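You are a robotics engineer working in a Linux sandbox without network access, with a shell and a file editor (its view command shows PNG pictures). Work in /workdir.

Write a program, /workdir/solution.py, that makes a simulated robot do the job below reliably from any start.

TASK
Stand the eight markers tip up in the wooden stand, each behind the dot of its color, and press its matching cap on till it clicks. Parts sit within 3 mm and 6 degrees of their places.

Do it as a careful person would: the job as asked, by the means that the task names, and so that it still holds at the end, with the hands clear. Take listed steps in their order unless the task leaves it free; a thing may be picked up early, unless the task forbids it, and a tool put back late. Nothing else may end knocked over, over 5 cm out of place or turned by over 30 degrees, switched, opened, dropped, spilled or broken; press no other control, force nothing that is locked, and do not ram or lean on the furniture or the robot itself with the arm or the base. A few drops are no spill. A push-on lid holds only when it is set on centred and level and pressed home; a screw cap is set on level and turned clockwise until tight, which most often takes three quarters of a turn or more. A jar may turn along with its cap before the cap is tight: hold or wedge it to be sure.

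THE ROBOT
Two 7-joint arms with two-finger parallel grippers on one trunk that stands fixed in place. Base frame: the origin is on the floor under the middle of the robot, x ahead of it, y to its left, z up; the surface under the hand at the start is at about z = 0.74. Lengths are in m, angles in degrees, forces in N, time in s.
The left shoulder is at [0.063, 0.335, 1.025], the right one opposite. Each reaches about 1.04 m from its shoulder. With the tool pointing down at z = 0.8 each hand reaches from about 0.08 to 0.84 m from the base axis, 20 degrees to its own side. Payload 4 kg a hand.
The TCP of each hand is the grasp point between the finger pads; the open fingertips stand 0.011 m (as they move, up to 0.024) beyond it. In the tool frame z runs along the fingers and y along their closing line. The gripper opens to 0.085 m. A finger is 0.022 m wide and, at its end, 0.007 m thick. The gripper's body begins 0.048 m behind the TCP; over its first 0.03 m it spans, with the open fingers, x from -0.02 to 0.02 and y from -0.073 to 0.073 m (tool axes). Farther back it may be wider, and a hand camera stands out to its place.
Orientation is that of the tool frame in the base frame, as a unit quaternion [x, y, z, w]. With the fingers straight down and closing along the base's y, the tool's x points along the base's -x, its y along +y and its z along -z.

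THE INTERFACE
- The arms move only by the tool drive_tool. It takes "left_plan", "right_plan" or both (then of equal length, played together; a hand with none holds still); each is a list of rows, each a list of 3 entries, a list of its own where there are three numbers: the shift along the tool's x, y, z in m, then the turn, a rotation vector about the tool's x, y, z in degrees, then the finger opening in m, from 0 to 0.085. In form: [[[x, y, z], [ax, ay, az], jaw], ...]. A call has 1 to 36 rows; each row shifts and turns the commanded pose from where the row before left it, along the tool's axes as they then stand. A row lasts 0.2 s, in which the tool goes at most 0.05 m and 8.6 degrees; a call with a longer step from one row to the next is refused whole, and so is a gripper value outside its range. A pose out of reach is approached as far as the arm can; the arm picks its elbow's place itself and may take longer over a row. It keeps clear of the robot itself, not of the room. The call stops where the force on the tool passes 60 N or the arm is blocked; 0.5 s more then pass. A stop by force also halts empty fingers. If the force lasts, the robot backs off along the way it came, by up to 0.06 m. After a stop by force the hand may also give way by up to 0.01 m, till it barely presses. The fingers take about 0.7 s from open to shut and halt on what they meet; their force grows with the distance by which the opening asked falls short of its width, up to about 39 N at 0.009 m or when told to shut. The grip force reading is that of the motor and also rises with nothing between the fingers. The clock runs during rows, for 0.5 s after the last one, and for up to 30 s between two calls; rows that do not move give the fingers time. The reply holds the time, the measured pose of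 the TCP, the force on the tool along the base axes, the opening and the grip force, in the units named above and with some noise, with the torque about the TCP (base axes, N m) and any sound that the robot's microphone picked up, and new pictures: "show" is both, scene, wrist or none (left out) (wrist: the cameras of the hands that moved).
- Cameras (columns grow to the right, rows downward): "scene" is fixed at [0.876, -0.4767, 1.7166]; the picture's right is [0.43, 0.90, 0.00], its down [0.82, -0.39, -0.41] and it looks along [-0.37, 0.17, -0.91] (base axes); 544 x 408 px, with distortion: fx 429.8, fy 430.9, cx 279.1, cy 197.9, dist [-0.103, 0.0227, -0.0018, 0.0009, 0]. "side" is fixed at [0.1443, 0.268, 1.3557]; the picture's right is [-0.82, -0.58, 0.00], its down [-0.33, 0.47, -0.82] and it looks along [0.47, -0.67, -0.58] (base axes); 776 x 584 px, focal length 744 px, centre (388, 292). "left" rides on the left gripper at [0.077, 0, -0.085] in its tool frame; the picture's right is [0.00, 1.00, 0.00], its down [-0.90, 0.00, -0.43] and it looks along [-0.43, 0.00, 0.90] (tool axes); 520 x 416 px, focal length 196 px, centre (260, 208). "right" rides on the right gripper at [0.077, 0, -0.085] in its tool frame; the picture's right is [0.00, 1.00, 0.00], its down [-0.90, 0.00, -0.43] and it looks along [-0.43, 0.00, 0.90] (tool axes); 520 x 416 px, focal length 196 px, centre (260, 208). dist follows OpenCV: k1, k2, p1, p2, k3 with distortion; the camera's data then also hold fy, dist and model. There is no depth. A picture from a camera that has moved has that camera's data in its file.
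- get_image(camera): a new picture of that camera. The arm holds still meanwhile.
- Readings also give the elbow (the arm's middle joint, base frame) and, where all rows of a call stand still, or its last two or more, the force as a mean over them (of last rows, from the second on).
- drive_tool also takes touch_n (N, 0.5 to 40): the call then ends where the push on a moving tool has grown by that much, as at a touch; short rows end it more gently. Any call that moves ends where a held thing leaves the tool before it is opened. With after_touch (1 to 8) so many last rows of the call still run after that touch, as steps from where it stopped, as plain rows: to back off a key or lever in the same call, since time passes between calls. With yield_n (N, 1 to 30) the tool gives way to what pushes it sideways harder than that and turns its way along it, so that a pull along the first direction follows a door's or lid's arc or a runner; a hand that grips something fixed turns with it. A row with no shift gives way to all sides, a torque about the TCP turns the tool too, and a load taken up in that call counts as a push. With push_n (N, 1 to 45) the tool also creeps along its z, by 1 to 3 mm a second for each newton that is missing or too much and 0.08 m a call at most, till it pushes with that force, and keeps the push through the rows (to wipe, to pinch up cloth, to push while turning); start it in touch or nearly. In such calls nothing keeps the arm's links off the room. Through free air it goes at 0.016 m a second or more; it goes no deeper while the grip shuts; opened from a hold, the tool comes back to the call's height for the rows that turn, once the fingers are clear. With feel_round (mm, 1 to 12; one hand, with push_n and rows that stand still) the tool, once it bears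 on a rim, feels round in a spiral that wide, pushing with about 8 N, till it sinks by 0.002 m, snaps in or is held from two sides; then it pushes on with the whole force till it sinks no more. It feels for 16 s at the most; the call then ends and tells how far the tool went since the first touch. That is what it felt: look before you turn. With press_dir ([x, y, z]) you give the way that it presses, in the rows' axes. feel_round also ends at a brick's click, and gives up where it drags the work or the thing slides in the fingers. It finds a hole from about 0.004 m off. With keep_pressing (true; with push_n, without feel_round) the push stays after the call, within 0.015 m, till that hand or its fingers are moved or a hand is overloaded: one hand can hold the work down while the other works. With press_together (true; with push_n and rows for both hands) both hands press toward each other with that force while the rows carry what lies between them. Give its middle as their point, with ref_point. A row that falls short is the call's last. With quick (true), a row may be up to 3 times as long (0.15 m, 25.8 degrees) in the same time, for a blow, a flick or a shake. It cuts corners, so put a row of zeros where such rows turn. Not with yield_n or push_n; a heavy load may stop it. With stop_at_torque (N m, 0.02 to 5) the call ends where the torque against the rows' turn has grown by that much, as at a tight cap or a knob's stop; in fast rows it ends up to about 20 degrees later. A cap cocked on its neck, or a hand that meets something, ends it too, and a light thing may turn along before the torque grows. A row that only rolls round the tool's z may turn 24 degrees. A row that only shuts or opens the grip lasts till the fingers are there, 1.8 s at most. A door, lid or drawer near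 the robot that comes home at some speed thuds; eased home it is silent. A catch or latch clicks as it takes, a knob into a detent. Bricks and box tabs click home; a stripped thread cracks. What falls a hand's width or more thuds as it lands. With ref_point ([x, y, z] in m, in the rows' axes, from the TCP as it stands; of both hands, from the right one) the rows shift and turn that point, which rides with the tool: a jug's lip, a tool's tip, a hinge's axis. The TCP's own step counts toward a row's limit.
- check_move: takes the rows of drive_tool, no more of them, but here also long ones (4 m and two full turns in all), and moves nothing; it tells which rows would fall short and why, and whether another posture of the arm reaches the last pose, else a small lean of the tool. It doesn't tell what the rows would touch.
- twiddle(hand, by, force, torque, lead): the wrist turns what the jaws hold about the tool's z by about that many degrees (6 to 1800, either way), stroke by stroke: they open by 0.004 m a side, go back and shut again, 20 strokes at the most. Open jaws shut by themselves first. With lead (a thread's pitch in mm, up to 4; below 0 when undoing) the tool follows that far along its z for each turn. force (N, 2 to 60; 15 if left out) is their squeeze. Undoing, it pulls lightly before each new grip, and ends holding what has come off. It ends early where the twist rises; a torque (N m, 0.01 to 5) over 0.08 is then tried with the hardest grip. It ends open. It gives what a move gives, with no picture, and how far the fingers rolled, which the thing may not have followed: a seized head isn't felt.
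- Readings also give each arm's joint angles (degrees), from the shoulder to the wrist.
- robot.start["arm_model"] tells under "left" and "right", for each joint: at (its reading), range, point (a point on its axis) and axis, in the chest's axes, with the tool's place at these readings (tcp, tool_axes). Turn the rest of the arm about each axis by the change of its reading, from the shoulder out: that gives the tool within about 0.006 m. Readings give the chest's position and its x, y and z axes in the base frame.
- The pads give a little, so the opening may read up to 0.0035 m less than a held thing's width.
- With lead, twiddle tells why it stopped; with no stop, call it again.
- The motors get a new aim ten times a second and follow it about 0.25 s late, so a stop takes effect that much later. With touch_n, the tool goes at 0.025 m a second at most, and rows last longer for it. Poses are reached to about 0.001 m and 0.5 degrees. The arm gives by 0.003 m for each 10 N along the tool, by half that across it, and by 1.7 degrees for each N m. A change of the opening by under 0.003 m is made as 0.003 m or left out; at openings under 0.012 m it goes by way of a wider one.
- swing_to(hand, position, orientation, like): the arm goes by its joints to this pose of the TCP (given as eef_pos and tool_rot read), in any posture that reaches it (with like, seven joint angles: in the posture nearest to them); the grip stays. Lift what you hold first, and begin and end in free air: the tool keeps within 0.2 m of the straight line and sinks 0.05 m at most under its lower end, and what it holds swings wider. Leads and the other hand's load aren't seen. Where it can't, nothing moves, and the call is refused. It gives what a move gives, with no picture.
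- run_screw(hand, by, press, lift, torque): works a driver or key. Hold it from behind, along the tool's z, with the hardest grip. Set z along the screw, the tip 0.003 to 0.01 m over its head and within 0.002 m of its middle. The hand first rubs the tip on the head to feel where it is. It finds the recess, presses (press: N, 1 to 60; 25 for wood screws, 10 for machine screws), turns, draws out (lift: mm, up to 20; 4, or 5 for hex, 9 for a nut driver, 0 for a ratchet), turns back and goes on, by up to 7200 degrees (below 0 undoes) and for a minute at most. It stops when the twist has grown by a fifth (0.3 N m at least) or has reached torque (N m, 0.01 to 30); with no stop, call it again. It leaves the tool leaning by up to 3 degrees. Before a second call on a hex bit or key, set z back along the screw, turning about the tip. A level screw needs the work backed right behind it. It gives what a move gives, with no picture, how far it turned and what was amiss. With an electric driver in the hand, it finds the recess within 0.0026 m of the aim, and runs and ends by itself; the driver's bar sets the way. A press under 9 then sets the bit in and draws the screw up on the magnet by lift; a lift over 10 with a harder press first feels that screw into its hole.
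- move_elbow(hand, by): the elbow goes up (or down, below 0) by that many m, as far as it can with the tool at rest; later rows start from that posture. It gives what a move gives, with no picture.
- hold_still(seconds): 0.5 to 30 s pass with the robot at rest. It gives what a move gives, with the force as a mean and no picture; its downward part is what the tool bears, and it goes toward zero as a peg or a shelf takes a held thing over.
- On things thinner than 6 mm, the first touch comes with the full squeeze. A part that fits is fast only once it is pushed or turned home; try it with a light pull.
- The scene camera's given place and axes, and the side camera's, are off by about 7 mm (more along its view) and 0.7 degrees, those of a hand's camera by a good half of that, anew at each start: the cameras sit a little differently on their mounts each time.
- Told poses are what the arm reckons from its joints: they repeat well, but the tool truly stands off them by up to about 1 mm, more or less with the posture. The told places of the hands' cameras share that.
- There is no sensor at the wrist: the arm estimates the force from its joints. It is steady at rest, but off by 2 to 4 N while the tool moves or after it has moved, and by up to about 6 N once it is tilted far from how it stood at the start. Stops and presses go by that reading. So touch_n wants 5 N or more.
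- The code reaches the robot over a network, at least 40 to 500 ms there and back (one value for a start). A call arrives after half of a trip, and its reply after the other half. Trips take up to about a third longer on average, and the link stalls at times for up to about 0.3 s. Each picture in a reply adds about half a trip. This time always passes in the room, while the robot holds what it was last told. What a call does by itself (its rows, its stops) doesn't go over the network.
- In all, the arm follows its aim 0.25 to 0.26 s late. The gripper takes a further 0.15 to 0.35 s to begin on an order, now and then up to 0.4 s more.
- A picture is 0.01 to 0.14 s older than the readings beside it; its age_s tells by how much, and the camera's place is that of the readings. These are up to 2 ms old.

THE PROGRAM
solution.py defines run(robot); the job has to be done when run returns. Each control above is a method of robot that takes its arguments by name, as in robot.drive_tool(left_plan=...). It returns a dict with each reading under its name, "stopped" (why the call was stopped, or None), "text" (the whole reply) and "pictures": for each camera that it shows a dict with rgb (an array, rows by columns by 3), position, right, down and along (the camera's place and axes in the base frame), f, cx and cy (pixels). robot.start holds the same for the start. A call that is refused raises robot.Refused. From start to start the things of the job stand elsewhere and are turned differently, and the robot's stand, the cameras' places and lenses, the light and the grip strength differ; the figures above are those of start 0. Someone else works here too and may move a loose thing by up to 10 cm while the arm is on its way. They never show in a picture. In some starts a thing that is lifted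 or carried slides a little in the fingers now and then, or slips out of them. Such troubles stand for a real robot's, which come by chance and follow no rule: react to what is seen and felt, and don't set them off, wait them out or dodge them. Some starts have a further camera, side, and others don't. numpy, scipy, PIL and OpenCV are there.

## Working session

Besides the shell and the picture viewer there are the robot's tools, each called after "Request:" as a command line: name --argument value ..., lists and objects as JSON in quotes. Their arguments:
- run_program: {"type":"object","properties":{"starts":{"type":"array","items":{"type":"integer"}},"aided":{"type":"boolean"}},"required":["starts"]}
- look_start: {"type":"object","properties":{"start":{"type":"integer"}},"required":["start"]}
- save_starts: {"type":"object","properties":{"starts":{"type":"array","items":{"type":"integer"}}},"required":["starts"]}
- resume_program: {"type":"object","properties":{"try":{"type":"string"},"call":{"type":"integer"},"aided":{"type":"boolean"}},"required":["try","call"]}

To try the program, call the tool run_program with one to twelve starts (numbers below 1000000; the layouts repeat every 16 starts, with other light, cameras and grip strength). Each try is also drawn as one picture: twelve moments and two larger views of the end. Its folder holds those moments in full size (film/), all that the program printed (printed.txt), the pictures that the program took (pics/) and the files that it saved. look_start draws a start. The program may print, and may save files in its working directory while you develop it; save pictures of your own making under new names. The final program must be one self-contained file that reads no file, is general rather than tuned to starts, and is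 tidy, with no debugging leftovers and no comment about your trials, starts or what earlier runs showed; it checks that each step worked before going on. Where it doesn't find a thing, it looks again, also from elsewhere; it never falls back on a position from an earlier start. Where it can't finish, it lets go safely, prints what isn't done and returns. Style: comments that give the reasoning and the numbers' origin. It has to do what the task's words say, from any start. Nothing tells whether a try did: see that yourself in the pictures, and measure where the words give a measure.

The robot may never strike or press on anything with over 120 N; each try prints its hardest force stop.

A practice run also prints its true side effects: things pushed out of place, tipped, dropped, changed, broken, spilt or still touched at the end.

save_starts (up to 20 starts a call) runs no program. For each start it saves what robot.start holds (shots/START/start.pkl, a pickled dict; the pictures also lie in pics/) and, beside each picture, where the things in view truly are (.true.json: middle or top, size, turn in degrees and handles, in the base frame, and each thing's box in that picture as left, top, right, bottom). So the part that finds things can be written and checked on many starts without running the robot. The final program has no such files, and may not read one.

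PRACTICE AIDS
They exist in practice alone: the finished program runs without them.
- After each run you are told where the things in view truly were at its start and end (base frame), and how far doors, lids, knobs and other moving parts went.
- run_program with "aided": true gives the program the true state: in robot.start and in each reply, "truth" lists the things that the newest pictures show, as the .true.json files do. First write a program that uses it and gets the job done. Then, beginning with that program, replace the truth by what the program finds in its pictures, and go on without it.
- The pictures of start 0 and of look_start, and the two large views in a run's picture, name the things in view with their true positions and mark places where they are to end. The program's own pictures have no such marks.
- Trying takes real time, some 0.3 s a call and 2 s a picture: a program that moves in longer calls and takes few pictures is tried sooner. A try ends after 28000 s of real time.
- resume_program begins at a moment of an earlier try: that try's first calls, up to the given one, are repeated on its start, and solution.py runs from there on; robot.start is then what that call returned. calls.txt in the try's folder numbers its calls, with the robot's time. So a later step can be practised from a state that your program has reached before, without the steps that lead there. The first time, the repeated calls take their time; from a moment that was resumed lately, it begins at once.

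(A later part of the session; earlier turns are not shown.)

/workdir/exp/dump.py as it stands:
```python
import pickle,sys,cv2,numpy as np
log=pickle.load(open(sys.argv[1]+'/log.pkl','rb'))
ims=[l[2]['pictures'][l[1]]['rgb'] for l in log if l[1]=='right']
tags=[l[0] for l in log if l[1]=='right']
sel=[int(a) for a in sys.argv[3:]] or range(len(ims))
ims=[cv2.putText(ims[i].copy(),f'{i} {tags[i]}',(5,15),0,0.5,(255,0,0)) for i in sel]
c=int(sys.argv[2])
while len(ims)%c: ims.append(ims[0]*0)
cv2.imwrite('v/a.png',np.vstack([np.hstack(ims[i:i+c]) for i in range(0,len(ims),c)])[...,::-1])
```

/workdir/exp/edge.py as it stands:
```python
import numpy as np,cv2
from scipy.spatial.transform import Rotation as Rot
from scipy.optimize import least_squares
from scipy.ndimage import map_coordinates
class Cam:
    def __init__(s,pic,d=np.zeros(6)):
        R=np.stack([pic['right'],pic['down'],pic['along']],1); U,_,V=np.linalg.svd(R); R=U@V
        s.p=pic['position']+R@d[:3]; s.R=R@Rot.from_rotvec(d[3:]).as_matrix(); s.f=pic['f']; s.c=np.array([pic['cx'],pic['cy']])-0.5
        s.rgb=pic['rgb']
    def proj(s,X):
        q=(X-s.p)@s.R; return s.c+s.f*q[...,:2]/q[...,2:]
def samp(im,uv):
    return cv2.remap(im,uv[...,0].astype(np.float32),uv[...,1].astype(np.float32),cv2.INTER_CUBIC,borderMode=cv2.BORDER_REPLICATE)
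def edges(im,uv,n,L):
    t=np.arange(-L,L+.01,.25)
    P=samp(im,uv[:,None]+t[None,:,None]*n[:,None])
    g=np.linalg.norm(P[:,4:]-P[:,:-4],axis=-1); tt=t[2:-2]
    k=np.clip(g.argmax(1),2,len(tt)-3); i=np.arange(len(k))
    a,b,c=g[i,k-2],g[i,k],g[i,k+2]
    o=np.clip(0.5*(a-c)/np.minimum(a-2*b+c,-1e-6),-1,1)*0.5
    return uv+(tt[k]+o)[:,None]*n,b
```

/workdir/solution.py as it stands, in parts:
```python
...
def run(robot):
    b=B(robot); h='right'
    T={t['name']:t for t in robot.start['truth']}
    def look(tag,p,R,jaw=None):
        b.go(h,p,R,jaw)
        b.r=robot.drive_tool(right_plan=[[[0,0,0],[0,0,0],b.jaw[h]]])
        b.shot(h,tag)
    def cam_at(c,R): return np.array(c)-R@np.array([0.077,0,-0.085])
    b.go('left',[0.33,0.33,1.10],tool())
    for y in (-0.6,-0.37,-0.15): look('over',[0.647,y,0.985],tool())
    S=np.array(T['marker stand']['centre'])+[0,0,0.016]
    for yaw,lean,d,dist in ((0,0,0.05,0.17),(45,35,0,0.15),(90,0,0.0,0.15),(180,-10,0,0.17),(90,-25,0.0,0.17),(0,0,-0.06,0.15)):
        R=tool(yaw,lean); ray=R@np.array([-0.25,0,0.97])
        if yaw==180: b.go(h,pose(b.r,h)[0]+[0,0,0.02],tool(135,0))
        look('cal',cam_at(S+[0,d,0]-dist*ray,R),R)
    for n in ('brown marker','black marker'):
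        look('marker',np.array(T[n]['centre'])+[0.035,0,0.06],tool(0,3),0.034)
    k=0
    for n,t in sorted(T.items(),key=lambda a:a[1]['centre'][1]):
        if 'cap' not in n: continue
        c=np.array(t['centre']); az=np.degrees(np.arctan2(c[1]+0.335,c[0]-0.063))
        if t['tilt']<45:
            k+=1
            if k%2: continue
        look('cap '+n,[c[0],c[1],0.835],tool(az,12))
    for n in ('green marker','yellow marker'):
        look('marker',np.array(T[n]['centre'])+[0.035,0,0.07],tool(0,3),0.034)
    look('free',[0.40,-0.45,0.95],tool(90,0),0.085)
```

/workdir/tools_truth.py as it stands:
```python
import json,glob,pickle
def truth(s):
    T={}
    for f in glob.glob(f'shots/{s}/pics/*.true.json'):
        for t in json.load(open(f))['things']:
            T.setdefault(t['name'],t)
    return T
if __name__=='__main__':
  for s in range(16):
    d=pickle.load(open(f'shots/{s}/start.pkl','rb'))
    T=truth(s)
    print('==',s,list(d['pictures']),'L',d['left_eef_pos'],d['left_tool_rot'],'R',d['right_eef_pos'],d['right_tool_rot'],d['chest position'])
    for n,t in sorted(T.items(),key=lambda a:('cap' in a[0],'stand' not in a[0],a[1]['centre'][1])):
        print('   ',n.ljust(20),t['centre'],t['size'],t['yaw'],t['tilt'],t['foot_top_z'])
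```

View /workdir/v/b.png

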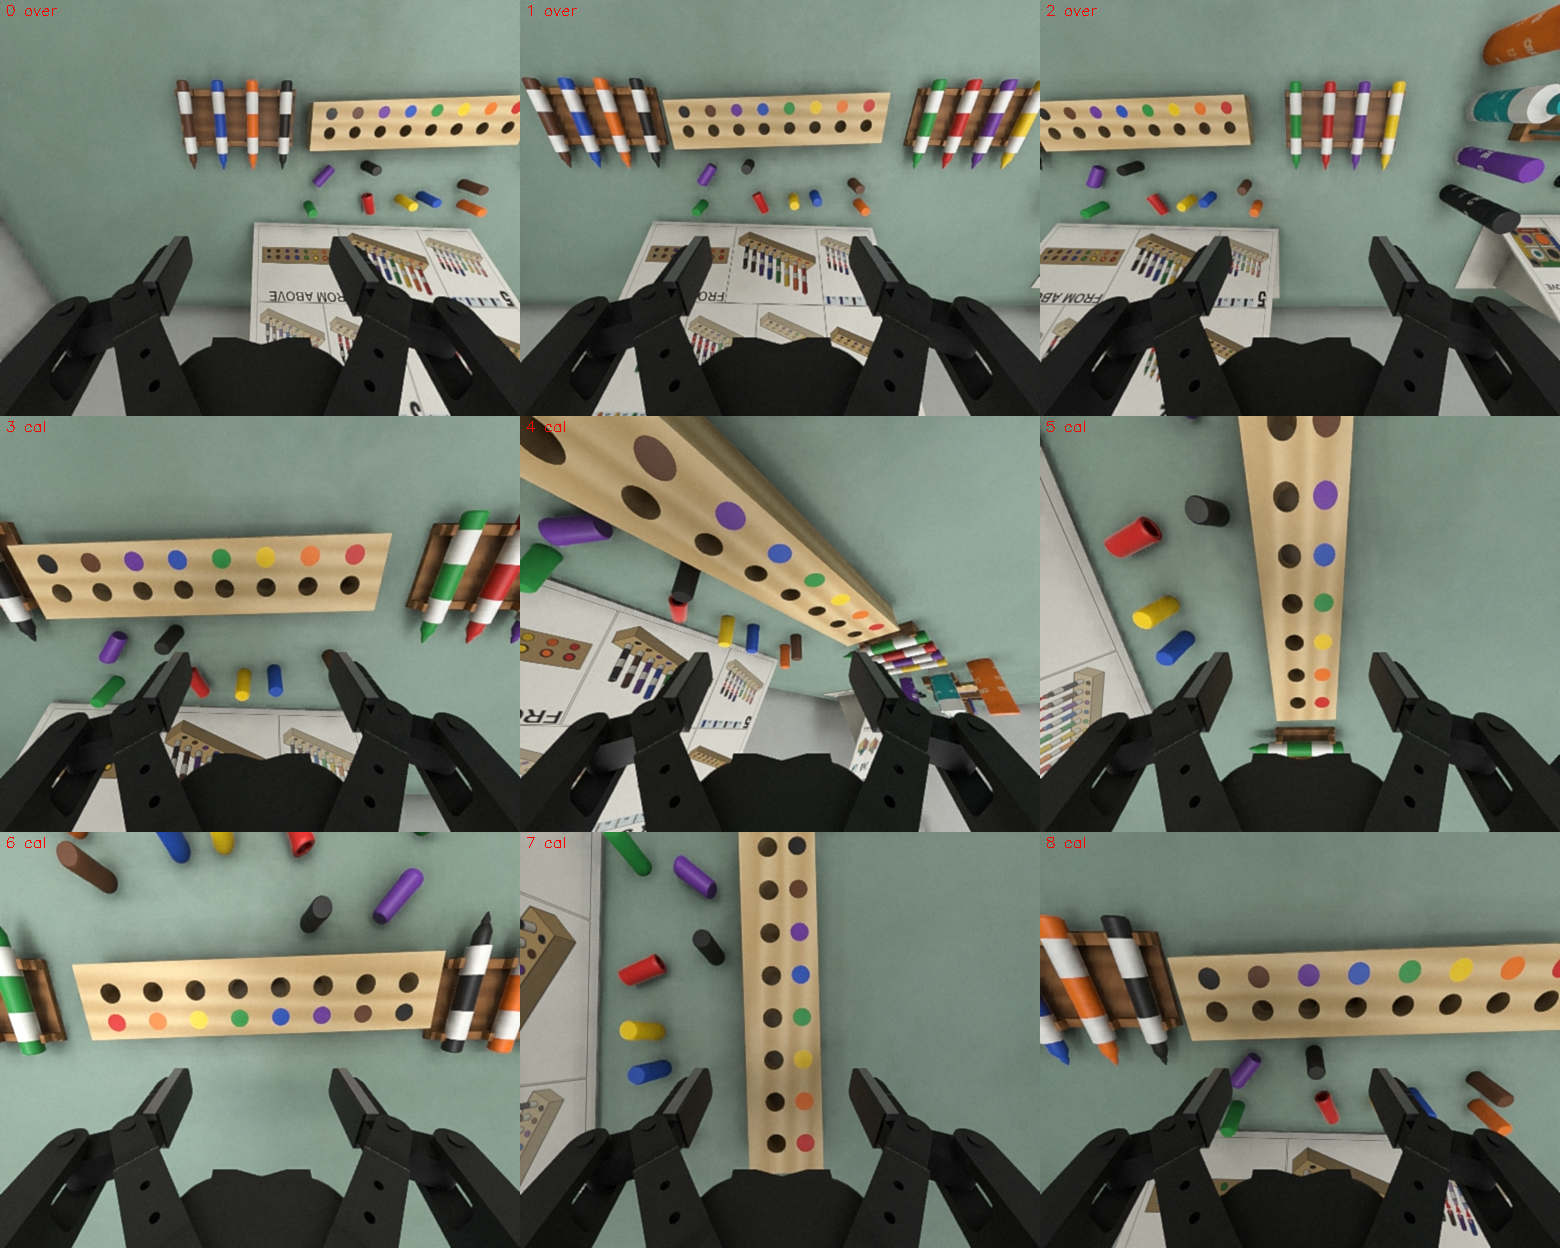

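View /workdir/v/a.png

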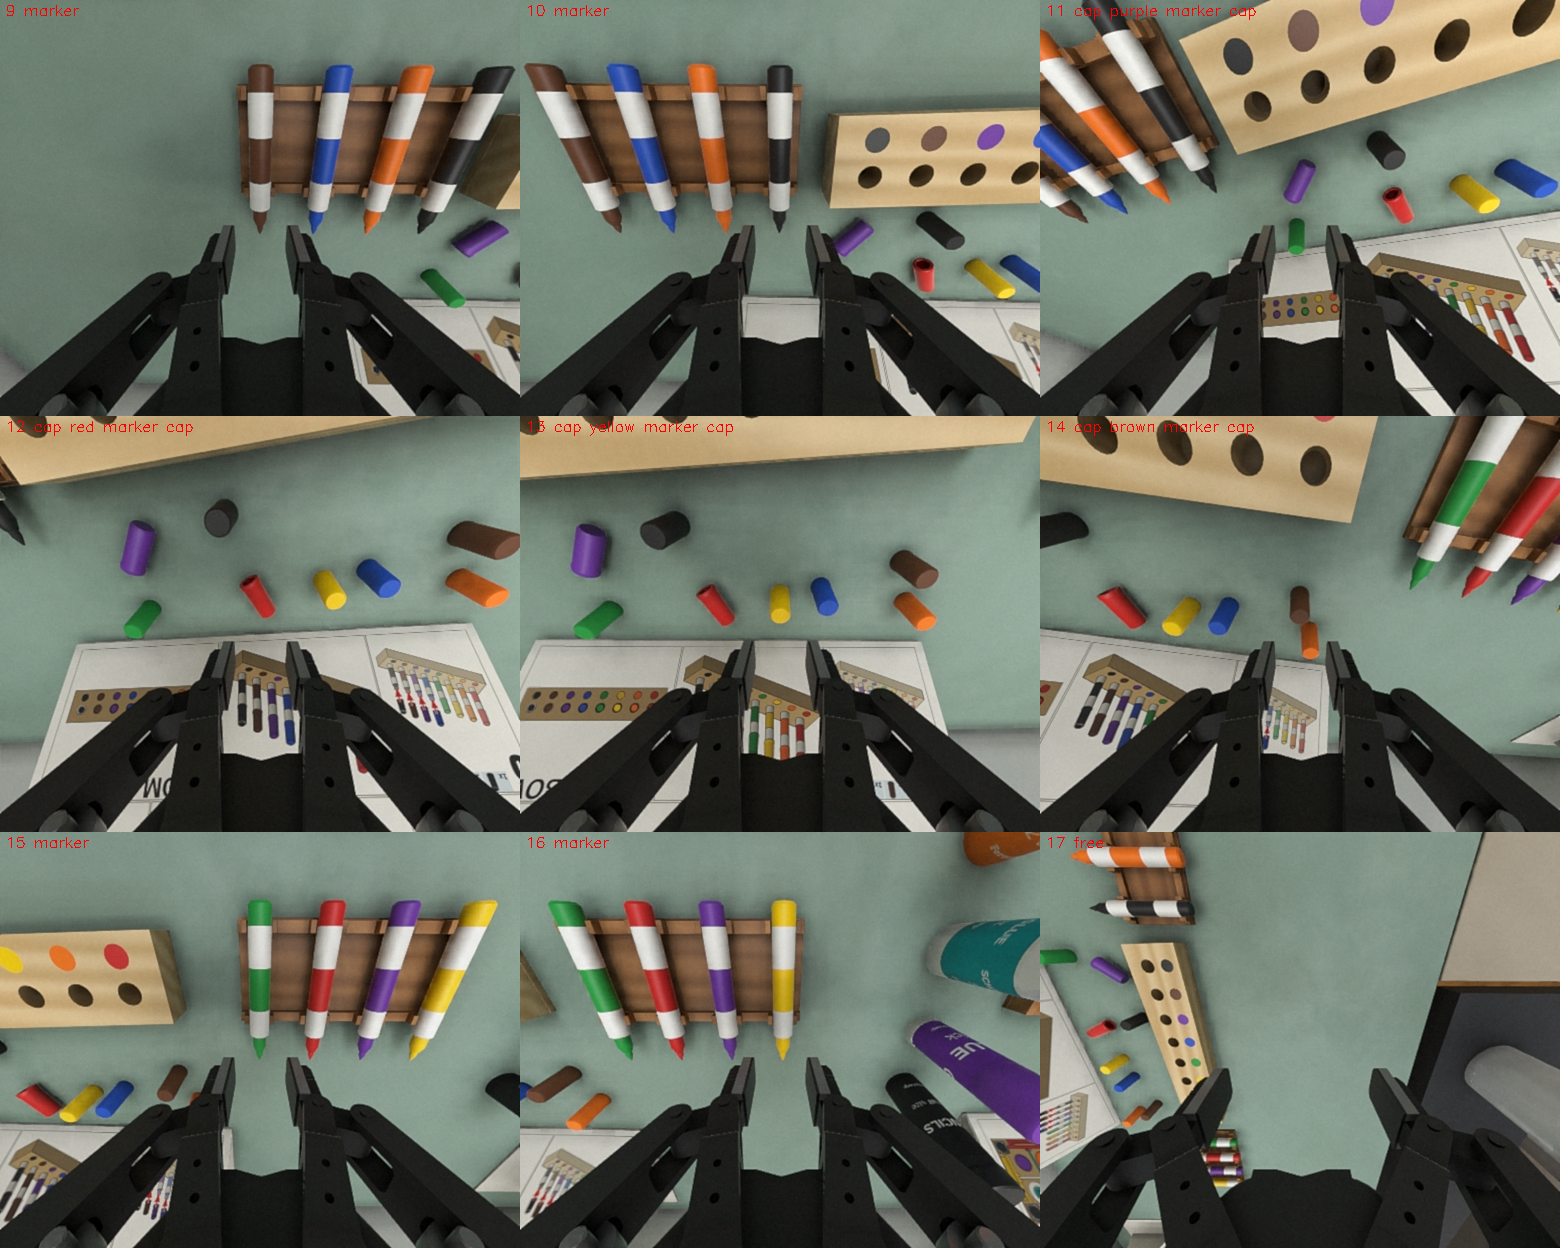

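```bash
cd /workdir; cat > exp/dump2.py <<'E'
import pickle,sys,cv2,numpy as np
# dump2 RUNPREFIX index cols starts...
pre,idx,c=sys.argv[1],int(sys.argv[2]),int(sys.argv[3])
ims=[]
for s in sys.argv[4:]:
    log=pickle.load(open(f'runs/{pre}_start{s}/log.pkl','rb'))
    l=[l for l in log if l[1]=='right'][idx]
    ims.append(cv2.putText(l[2]['pictures']['right']['rgb'][:290].copy(),f's{s} {l[0]}',(5,15),0,0.5,(255,0,0)))
while len(ims)%c: ims.append(ims[0]*0)
cv2.imwrite('v/a.png',np.vstack([np.hstack(ims[i:i+c]) for i in range(0,len(ims),c)])[...,::-1])
E
python3 exp/dump2.py 004 1 3 0 1 2 3 4 5 6 7 8 9 10 11; grep -h -i -A6 "side effect\|hardest" runs/004_start*/printed.txt | head -30
```

```text
(no output)
```

View /workdir/v/a.png

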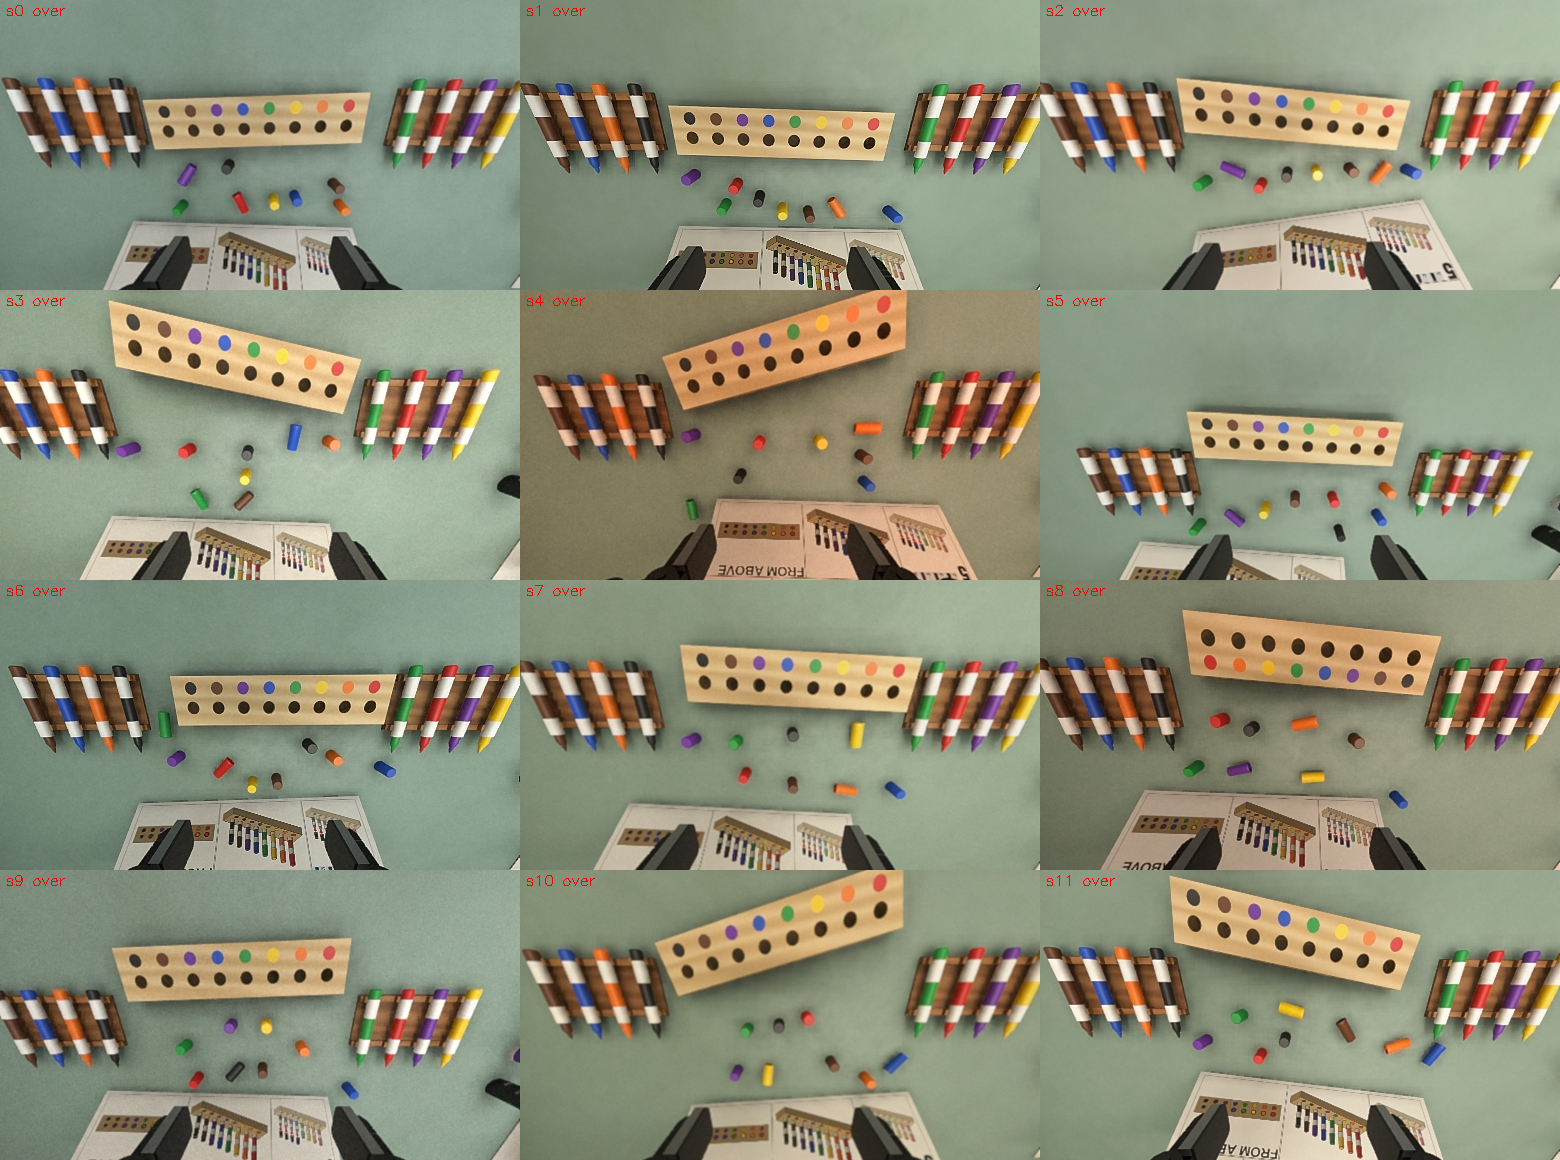

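```bash
cd /workdir; cat > exp/mount.py <<'E'
import pickle,numpy as np
from scipy.spatial.transform import Rotation as Rot
for s in range(16):
    d=pickle.load(open(f'shots/{s}/start.pkl','rb'))
    p=np.array(d['right_eef_pos']);R=Rot.from_quat(d['right_tool_rot']).as_matrix()
    c=d['pictures']['right']
    print(s,c['rgb'].shape,round(c['f'],1),c['cx'],c['cy'],np.round(R.T@(c['position']-p),4),np.round(R.T@c['along'],3),np.round(R.T@c['right'],3),[k for k in c if k not in('rgb','position','right','down','along','f','cx','cy')], d['chest position'], np.round(d['arm_model']['right']['joints'][0]['point'] if 'joints' in d['arm_model']['right'] else 0,3))
print(d['arm_model']['right'])
print(d.keys())
E
python3 exp/mount.py
```

```text
0 (416, 520, 3) 196.5 260.0 208.0 [ 0.0765  0.002  -0.0841] [-0.43   0.001  0.903] [ 0.001  1.    -0.001] ['age_s'] [0.0, 0.0002, 1.0247] 0
1 (416, 520, 3) 196.5 260.0 208.0 [ 0.076   0.0019 -0.084 ] [-0.43  -0.002  0.903] [0.    1.    0.002] ['age_s'] [0.0, -0.0001, 1.025] 0
2 (416, 520, 3) 196.5 260.0 208.0 [ 0.0764  0.0016 -0.0838] [-0.432  0.001  0.902] [ 0.     1.    -0.001] ['age_s'] [0.0, -0.0002, 1.0248] 0
3 (416, 520, 3) 196.5 260.0 208.0 [ 0.0761  0.0017 -0.0838] [-0.431  0.     0.902] [0.001 1.    0.   ] ['age_s'] [0.0002, 0.0002, 1.0247] 0
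4 (416, 520, 3) 196.5 260.0 208.0 [ 0.0762  0.0017 -0.0839] [-0.429 -0.     0.904] [-0.001  1.     0.   ] ['age_s'] [-0.0, 0.0, 1.0248] 0
5 (416, 520, 3) 196.5 260.0 208.0 [ 0.0761  0.0015 -0.0842] [-0.431 -0.     0.902] [-0.  1.  0.] ['age_s'] [0.0001, -0.0001, 1.0248] 0
6 (416, 520, 3) 196.5 260.0 208.0 [ 0.0759  0.002  -0.0841] [-0.431 -0.001  0.902] [0.001 1.    0.001] ['age_s'] [-0.0001, 0.0001, 1.0248] 0
7 (416, 520, 3) 196.5 260.0 208.0 [ 0.0762  0.0018 -0.0842] [-0.43   0.001  0.903] [-0.     1.    -0.001] ['age_s'] [0.0001, -0.0, 1.0248] 0
8 (416, 520, 3) 196.5 260.0 208.0 [ 0.0763  0.0019 -0.0835] [-0.431  0.002  0.902] [ 0.002  1.    -0.002] ['age_s'] [0.0001, 0.0002, 1.0248] 0
9 (416, 520, 3) 196.5 260.0 208.0 [ 0.0762  0.0015 -0.0838] [-0.43  -0.001  0.903] [-0.002  1.     0.001] ['age_s'] [0.0001, -0.0, 1.025] 0
10 (416, 520, 3) 196.5 260.0 208.0 [ 0.0762  0.002  -0.0839] [-0.432 -0.001  0.902] [-0.001  1.     0.001] ['age_s'] [0.0, -0.0, 1.0247] 0
11 (416, 520, 3) 196.5 260.0 208.0 [ 0.0763  0.0019 -0.0837] [-0.43  -0.001  0.903] [-0.     1.     0.001] ['age_s'] [0.0, -0.0, 1.0248] 0
12 (416, 520, 3) 196.5 260.0 208.0 [ 0.0762  0.0017 -0.0843] [-0.43   0.     0.903] [0.002 1.    0.001] ['age_s'] [0.0001, 0.0, 1.0249] 0
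13 (416, 520, 3) 196.5 260.0 208.0 [ 0.0766  0.0018 -0.0839] [-0.431 -0.001  0.902] [-0.     1.     0.001] ['age_s'] [-0.0, 0.0001, 1.0248] 0
14 (416, 520, 3) 196.5 260.0 208.0 [ 0.0762  0.0016 -0.0841] [-0.432 -0.001  0.902] [-0.     1.     0.001] ['age_s'] [-0.0, 0.0, 1.0247] 0
15 (416, 520, 3) 196.5 260.0 208.0 [ 0.0761  0.0019 -0.0838] [-0.43  -0.     0.903] [-0.  1.  0.] ['age_s'] [-0.0, 0.0003, 1.025] 0
{'at': [-9.76, 17.12, 31.19, 84.29, -8.86, 81.07, -138.81], 'range': [[-175.0, 175.0], [-126.0, 126.0], [-175.0, 175.0], [2.0, 145.0], [-175.0, 175.0], [-117.0, 117.0], [-175.0, 175.0]], 'point': [[0.06, -0.33, -0.1284], [0.0591, -0.3353, 0.0], [0.119, -0.3521, 0.2011], [0.1841, -0.3577, 0.4011], [0.3431, -0.4885, 0.3678], [0.4219, -0.5573, 0.3513], [0.422, -0.5572, 0.1838]], 'axis': [[0.0, 0.0, 1.0], [0.1695, 0.9855, 0.0], [-0.2901, 0.0499, -0.9557], [0.6328, 0.7592, -0.1524], [-0.7432, 0.6507, 0.1555], [0.6587, 0.7524, -0.0002], [0.0004, 0.0, 1.0]], 'slides': [False, False, False, False, False, False, False], 'tcp': [0.4219, -0.5572, 0.0418], 'tool_axes': [[-1.0, 0.0001, 0.0004], [0.0001, 1.0, 0.0], [-0.0004, 0.0, -1.0]]}
dict_keys(['stopped', 'text', 'time_s', 'left_eef_pos', 'left_tool_rot', 'left_contact_force', 'left_moment', 'left_gripper_width', 'left_grasp_force', 'left_joint angles', 'left_elbow', 'right_eef_pos', 'right_tool_rot', 'right_contact_force', 'right_moment', 'right_gripper_width', 'right_grasp_force', 'right_joint angles', 'right_elbow', 'chest position', 'chest axes', 'pictures', 'arm_model'])
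```

```bash
cd /workdir; cat > exp/mount2.py <<'E'
import pickle,numpy as np
from scipy.spatial.transform import Rotation as Rot
for s in range(12):
    log=pickle.load(open(f'runs/004_start{s}/log.pkl','rb'))
    l=log[1]; d=l[3]; c=l[2]['pictures']['right']
    p=np.array(d['right_eef_pos']);R=Rot.from_quat(d['right_tool_rot']).as_matrix()
    print(s,c['rgb'].shape,round(c['f'],1),c['cx'],c['cy'],p,np.round(R.T@(c['position']-p),4),np.round(R.T@c['along'],3),np.round(R.T@c['right'],3),d['right_gripper_width'])
E
python3 exp/mount2.py; python3 exp/dump2.py 004 9 3 0 1 2 3 4 5 6 7 8 9 10 11
```

```text
0 (416, 520, 3) 196.5 260.0 208.0 [ 0.648  -0.3698  0.9848] [ 0.0762  0.0013 -0.0839] [-0.428  0.003  0.904] [ 0.001  1.    -0.003] 0.0853
1 (416, 520, 3) 196.5 260.0 208.0 [ 0.6459 -0.3703  0.9846] [ 0.0761  0.002  -0.0838] [-0.43  -0.002  0.903] [0.    1.    0.002] 0.0851
2 (416, 520, 3) 196.5 260.0 208.0 [ 0.6469 -0.3697  0.9844] [ 0.0762  0.0016 -0.0836] [-0.431  0.001  0.902] [ 0.  1. -0.] 0.0851
3 (416, 520, 3) 196.5 260.0 208.0 [ 0.6479 -0.3695  0.9849] [ 0.0762  0.0014 -0.084 ] [-0.431 -0.     0.902] [0.001 1.    0.001] 0.0851
4 (416, 520, 3) 196.5 260.0 208.0 [ 0.6469 -0.3703  0.9849] [ 0.0763  0.0016 -0.0838] [-0.429 -0.     0.904] [-0.001  1.    -0.   ] 0.0852
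5 (416, 520, 3) 196.5 260.0 208.0 [ 0.6466 -0.3704  0.9855] [ 0.0762  0.002  -0.0838] [-0.431 -0.002  0.902] [-0.001  1.     0.002] 0.0853
6 (416, 520, 3) 196.5 260.0 208.0 [ 0.6462 -0.3699  0.9845] [ 0.0763  0.0017 -0.0839] [-0.433 -0.001  0.902] [0.001 1.    0.002] 0.0853
7 (416, 520, 3) 196.5 260.0 208.0 [ 0.6477 -0.37    0.9858] [ 0.0761  0.0017 -0.0838] [-0.431  0.     0.902] [0.001 1.    0.   ] 0.0851
8 (416, 520, 3) 196.5 260.0 208.0 [ 0.6469 -0.3706  0.9852] [ 0.0762  0.0017 -0.0836] [-0.431  0.002  0.902] [ 0.002  1.    -0.001] 0.0851
9 (416, 520, 3) 196.5 260.0 208.0 [ 0.6466 -0.3696  0.9849] [ 0.0762  0.0019 -0.0836] [-0.43  -0.002  0.903] [-0.002  1.     0.001] 0.0853
10 (416, 520, 3) 196.5 260.0 208.0 [ 0.6469 -0.3696  0.9855] [ 0.0762  0.0018 -0.0838] [-0.433 -0.001  0.902] [-0.001  1.     0.001] 0.0851
11 (416, 520, 3) 196.5 260.0 208.0 [ 0.6452 -0.3697  0.9838] [ 0.0762  0.0017 -0.084 ] [-0.429 -0.     0.903] [-0.001  1.    -0.   ] 0.0851
```

View /workdir/v/a.png

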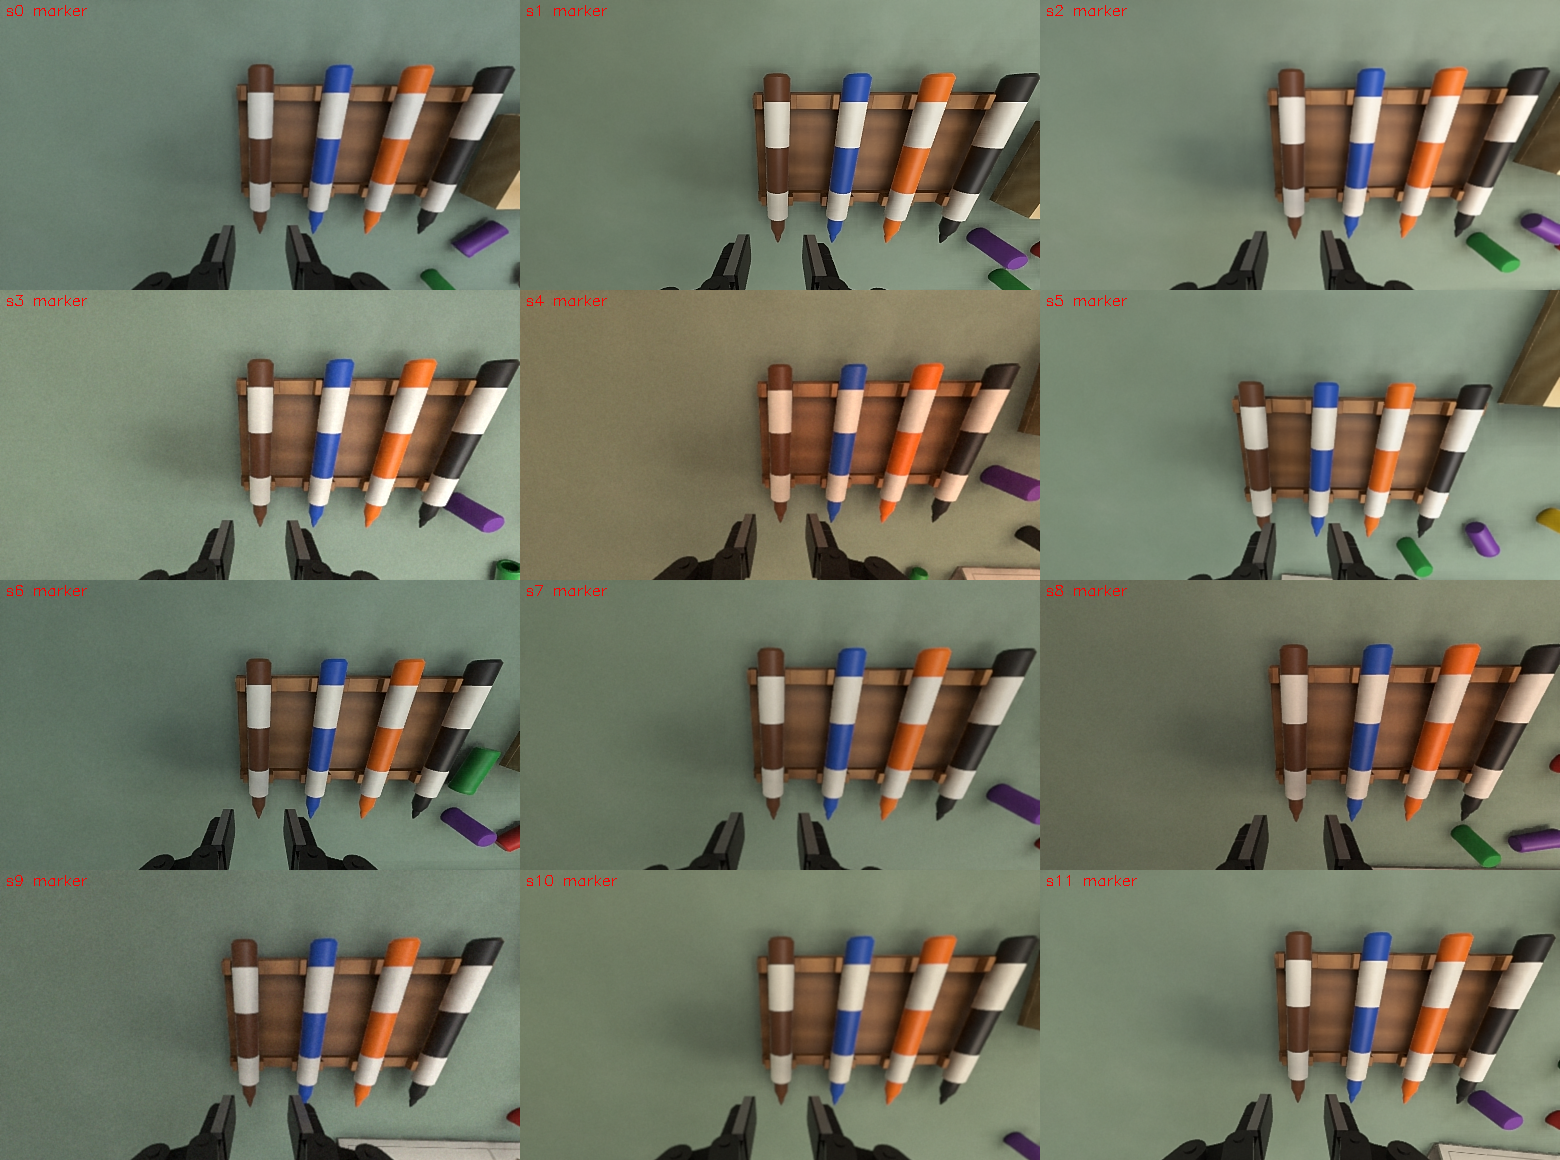

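```bash
cd /workdir; python3 exp/dump.py runs/003_start0 3 0 2 3 4 5 6 7 8 9; python3 - <<'E'
from tools_truth import *
for s in range(16):
    T=truth(s)
    o=[(n,t['centre'],t['size'],t['yaw']) for n,t in T.items() if 'marker' not in n]
    ym=T['yellow marker']['centre']
    near=min([t for t in o if t[1][1]>-0.1],key=lambda t:t[1][1]-max(t[2][:2])/2)
    print(s,ym,near,[t for t in o if t[1][1]<-0.1])
print([ (n,t['size']) for n,t in T.items() if 'marker' not in n])
E
```

```text
Traceback (most recent call last):
  File "<stdin>", line 6, in <module>
ValueError: min() iterable argument is empty
```

View /workdir/v/a.png

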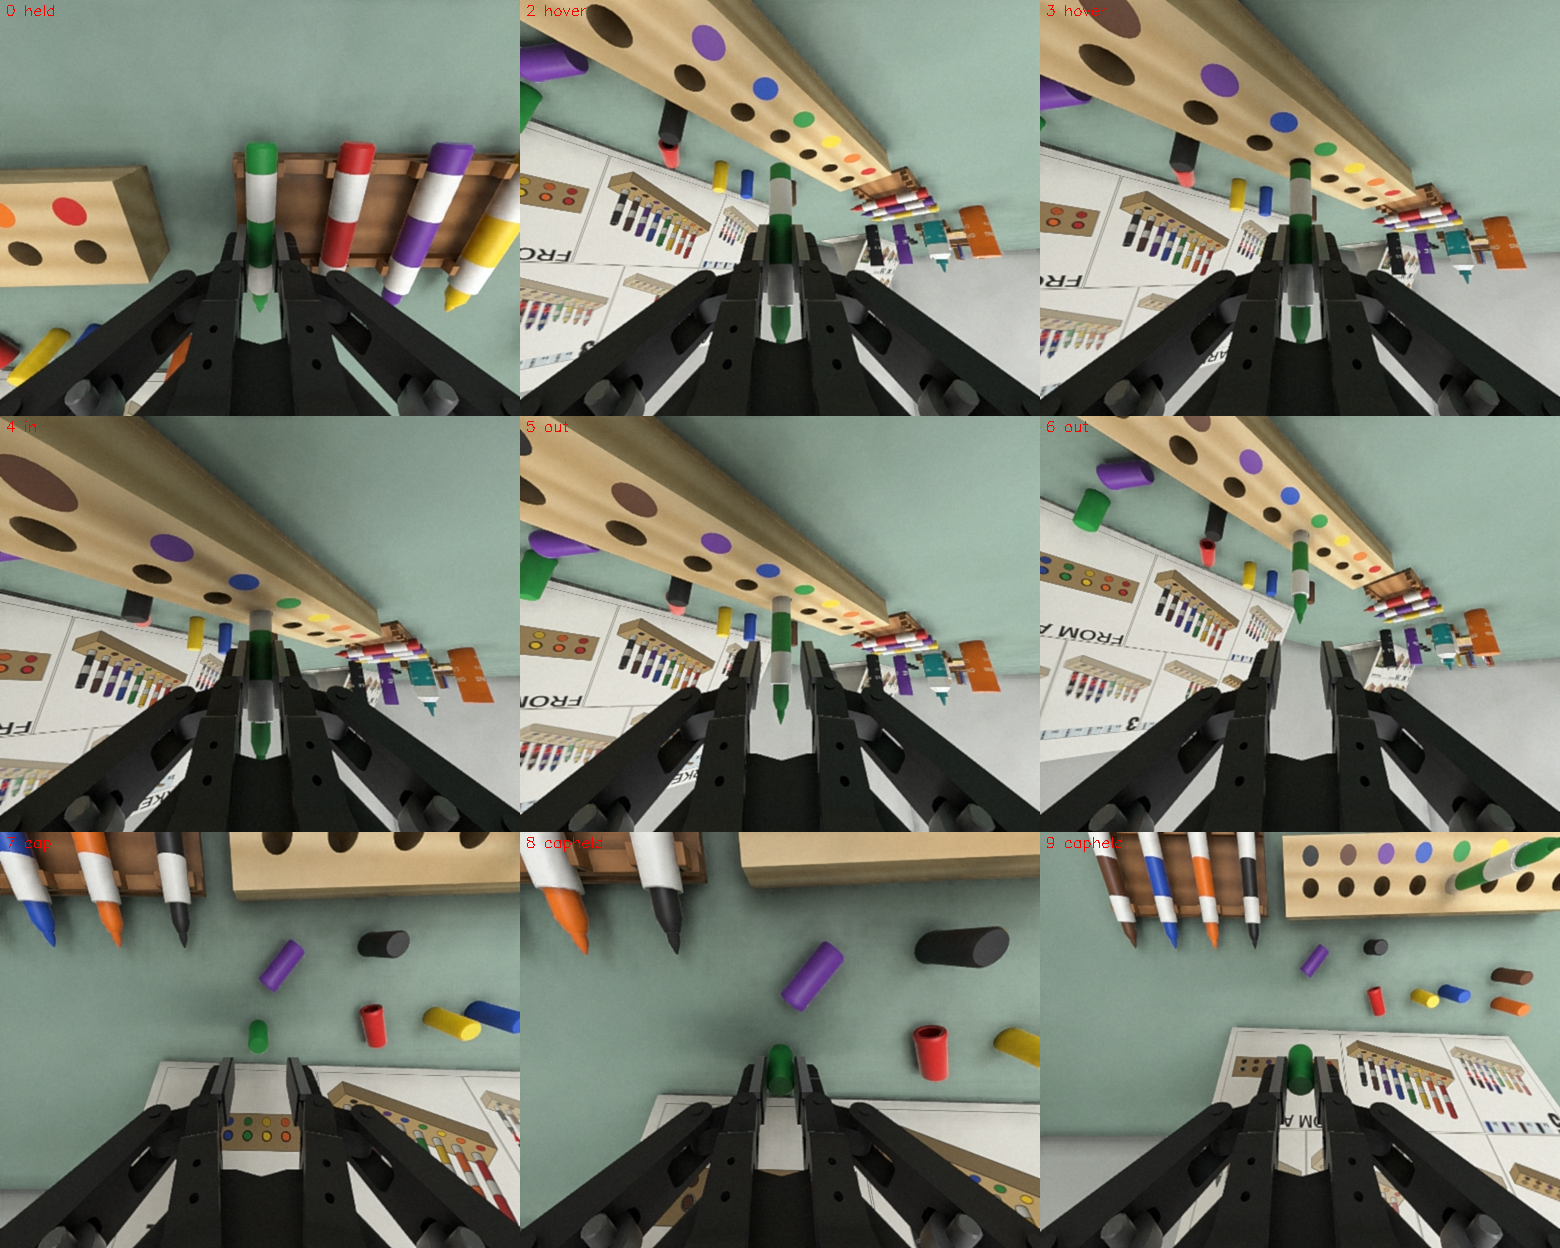

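```bash
cd /workdir; mkdir -p src
cat > exp/t0.py <<'E'
# first look: stand search + calibration + colour statistics
import pickle,sys,time,cv2,numpy as np
sys.path.insert(0,'.')
from tools_truth import truth
from scipy.spatial.transform import Rotation as Rot
sys.path.insert(0,'exp')
from edge import *
th=np.linspace(0,2*np.pi,20,endpoint=False)
def model(x):
    sx,sy,sz,yaw,pitch,dd,rh,rd,hl,v0,v1=x[6:17]
    v=np.array([np.cos(yaw),np.sin(yaw),0]); u=np.array([-v[1],v[0],0]); o=np.array([sx,sy,sz])
    C=[];r=[]
    for off,rr in((0.008,rh),(0.008-dd,rd)):
        for i in range(8): C.append(o+u*(i-3.5)*pitch+v*off); r.append(rr)
    C=np.array(C);r=np.array(r)
    c=np.stack([np.cos(th),np.sin(th),0*th],1); T=np.stack([-np.sin(th),np.cos(th),0*th],1)
    X=[(C[:,None]+r[:,None,None]*c).reshape(-1,3)];T=[np.tile(T,(16,1))]
    for b in (v0,v1):
        s=np.linspace(-.14,.14,20); X.append(o+s[:,None]*u+b*v); T.append(np.tile(u,(20,1)))
    for b in (-hl,hl):
        s=np.linspace(-.025,.025,6); X.append(o+s[:,None]*v+b*u); T.append(np.tile(v,(6,1)))
    return np.vstack(X),np.vstack(T)
out={}
for st in range(12):
    log=pickle.load(open(f'runs/004_start{st}/log.pkl','rb')); Tt=truth(st)
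    pics=[l[2]['pictures']['right'] for l in log if l[0]=='cal']
    S=Tt['marker stand']; nom=[0.036,0.025,0.00825,0.00785,0.152,-0.032,0.032]
    x=np.r_[np.zeros(6),S['centre'][:2],0.772,np.radians(S['yaw']+90),nom]
    for it,L in enumerate([14,12,9,7,5,3,2,2,2]):
        obs=[];X,T=model(x)
        for pic in pics:
            c=Cam(pic,x[:6]); uv=c.proj(X); t=c.proj(X+1e-4*T)-uv; t/=np.linalg.norm(t,axis=1)[:,None]; n=t[:,::-1]*[1,-1]
            ok=(uv[:,0]>10)&(uv[:,0]<510)&(uv[:,1]>10)&(uv[:,1]<222)&((X-c.p)@c.R[:,2]>0.03)
            e,g=edges(pic['rgb'].astype(np.float32),uv,n,L); ok&=g>12
            obs.append((pic,ok,e[ok],n[ok]))
        def res(x):
            X,_=model(x)
            return np.concatenate([((Cam(p,x[:6]).proj(X[ok])-e)*n).sum(1) for p,ok,e,n in obs]+[x[:3]/0.004,x[3:6]/0.007,(x[10:]-nom)*(1e5 if it<6 else 1)])
        s=least_squares(res,x,loss='cauchy',f_scale=max(0.3,L/5),x_scale=1e-3); x=s.x
    print(st,np.round(x[:3]*1e3,1),np.round(np.degrees(x[3:6]),2),np.round((x[6:9]-np.r_[S['centre'][:2],.772])*1e3,1),round(np.degrees(x[9])-S['yaw']-90,2),np.round(x[10:]*1e3,2),np.median(abs(s.fun)).round(2))
    out[st]=x
pickle.dump(out,open('exp/cal12.pkl','wb'))
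E
time python3 exp/t0.py
```

```text
0 [-2.6  3.  -1.7] [-0.11  0.18 -0.21] [-0.7  0.2 -0.3] 0.03 [ 36.01  24.99   8.21   7.75 152.03 -32.12  31.99] 0.16
1 [ 0.7 -2.   2.2] [ 0.09 -0.16 -0.04] [-0.4 -0.1  0.1] 0.33 [ 35.94  24.91   8.41   7.88 151.65 -31.92  31.89] 0.13
2 [1.9 1.3 0.9] [0.35 0.24 0.46] [-0.3  0.5  0.6] -0.0 [ 35.92  24.91   8.16   7.73 151.58 -31.94  31.97] 0.12
3 [-1.3 -0.2 -1. ] [-0.32 -0.25 -0.17] [-0.6  0.1  0.9] 0.49 [ 35.92  24.92   8.24   7.79 151.58 -31.92  31.91] 0.12
4 [-1.1  3.1 -8.4] [-0.18 -0.55  0.03] [-0.4  0.3 -0.1] 0.2 [ 35.94  24.9    8.2    7.74 151.66 -31.94  31.96] 0.18
5 [-4.2 -1.7 -0.5] [-0.18  0.46 -0.13] [0.7 0.1 0.3] -0.42 [ 36.01  24.99   8.23   7.79 152.01 -32.06  32.03] 0.12
6 [-0.8  0.9 -7.1] [ 0.21 -0.22  0.08] [ 0.2 -0.4  0.2] 0.17 [ 36.04  25.     8.4    7.89 152.09 -32.01  31.98] 0.17
7 [ 4.8 -0.3  3.3] [ 0.1  -0.32 -0.33] [ 0.3 -0.1  0. ] 0.47 [ 36.06  25.02   8.16   7.74 152.3  -32.15  32.1 ] 0.13
8 [ 0.3 -1.4  7.7] [-0.14  0.25 -0.05] [-0.2  0.2  0.1] 0.67 [ 36.    25.07   8.34   7.84 151.85 -31.96  31.97] 0.14
9 [-2.5  2.5  1.5] [-0.49 -0.24 -0.01] [ 0.5 -0.1 -0.6] -0.29 [ 35.96  24.95   8.2    7.75 151.74 -32.05  31.98] 0.13
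10 [-2.6  1.8  0.3] [-0.43 -0.16  0.13] [ 0.4  0.1 -0.1] -0.42 [ 35.88  24.88   8.     7.63 151.6  -32.    32.04] 0.14
11 [-0.4  5.7 -2.5] [ 0.24 -0.16 -0.47] [-1.1  0.7  1.3] -0.06 [ 35.94  24.93   8.26   7.81 151.57 -31.94  31.87] 0.15
real	0m8.059s
user	0m15.569s
sys	0m0.117s
```

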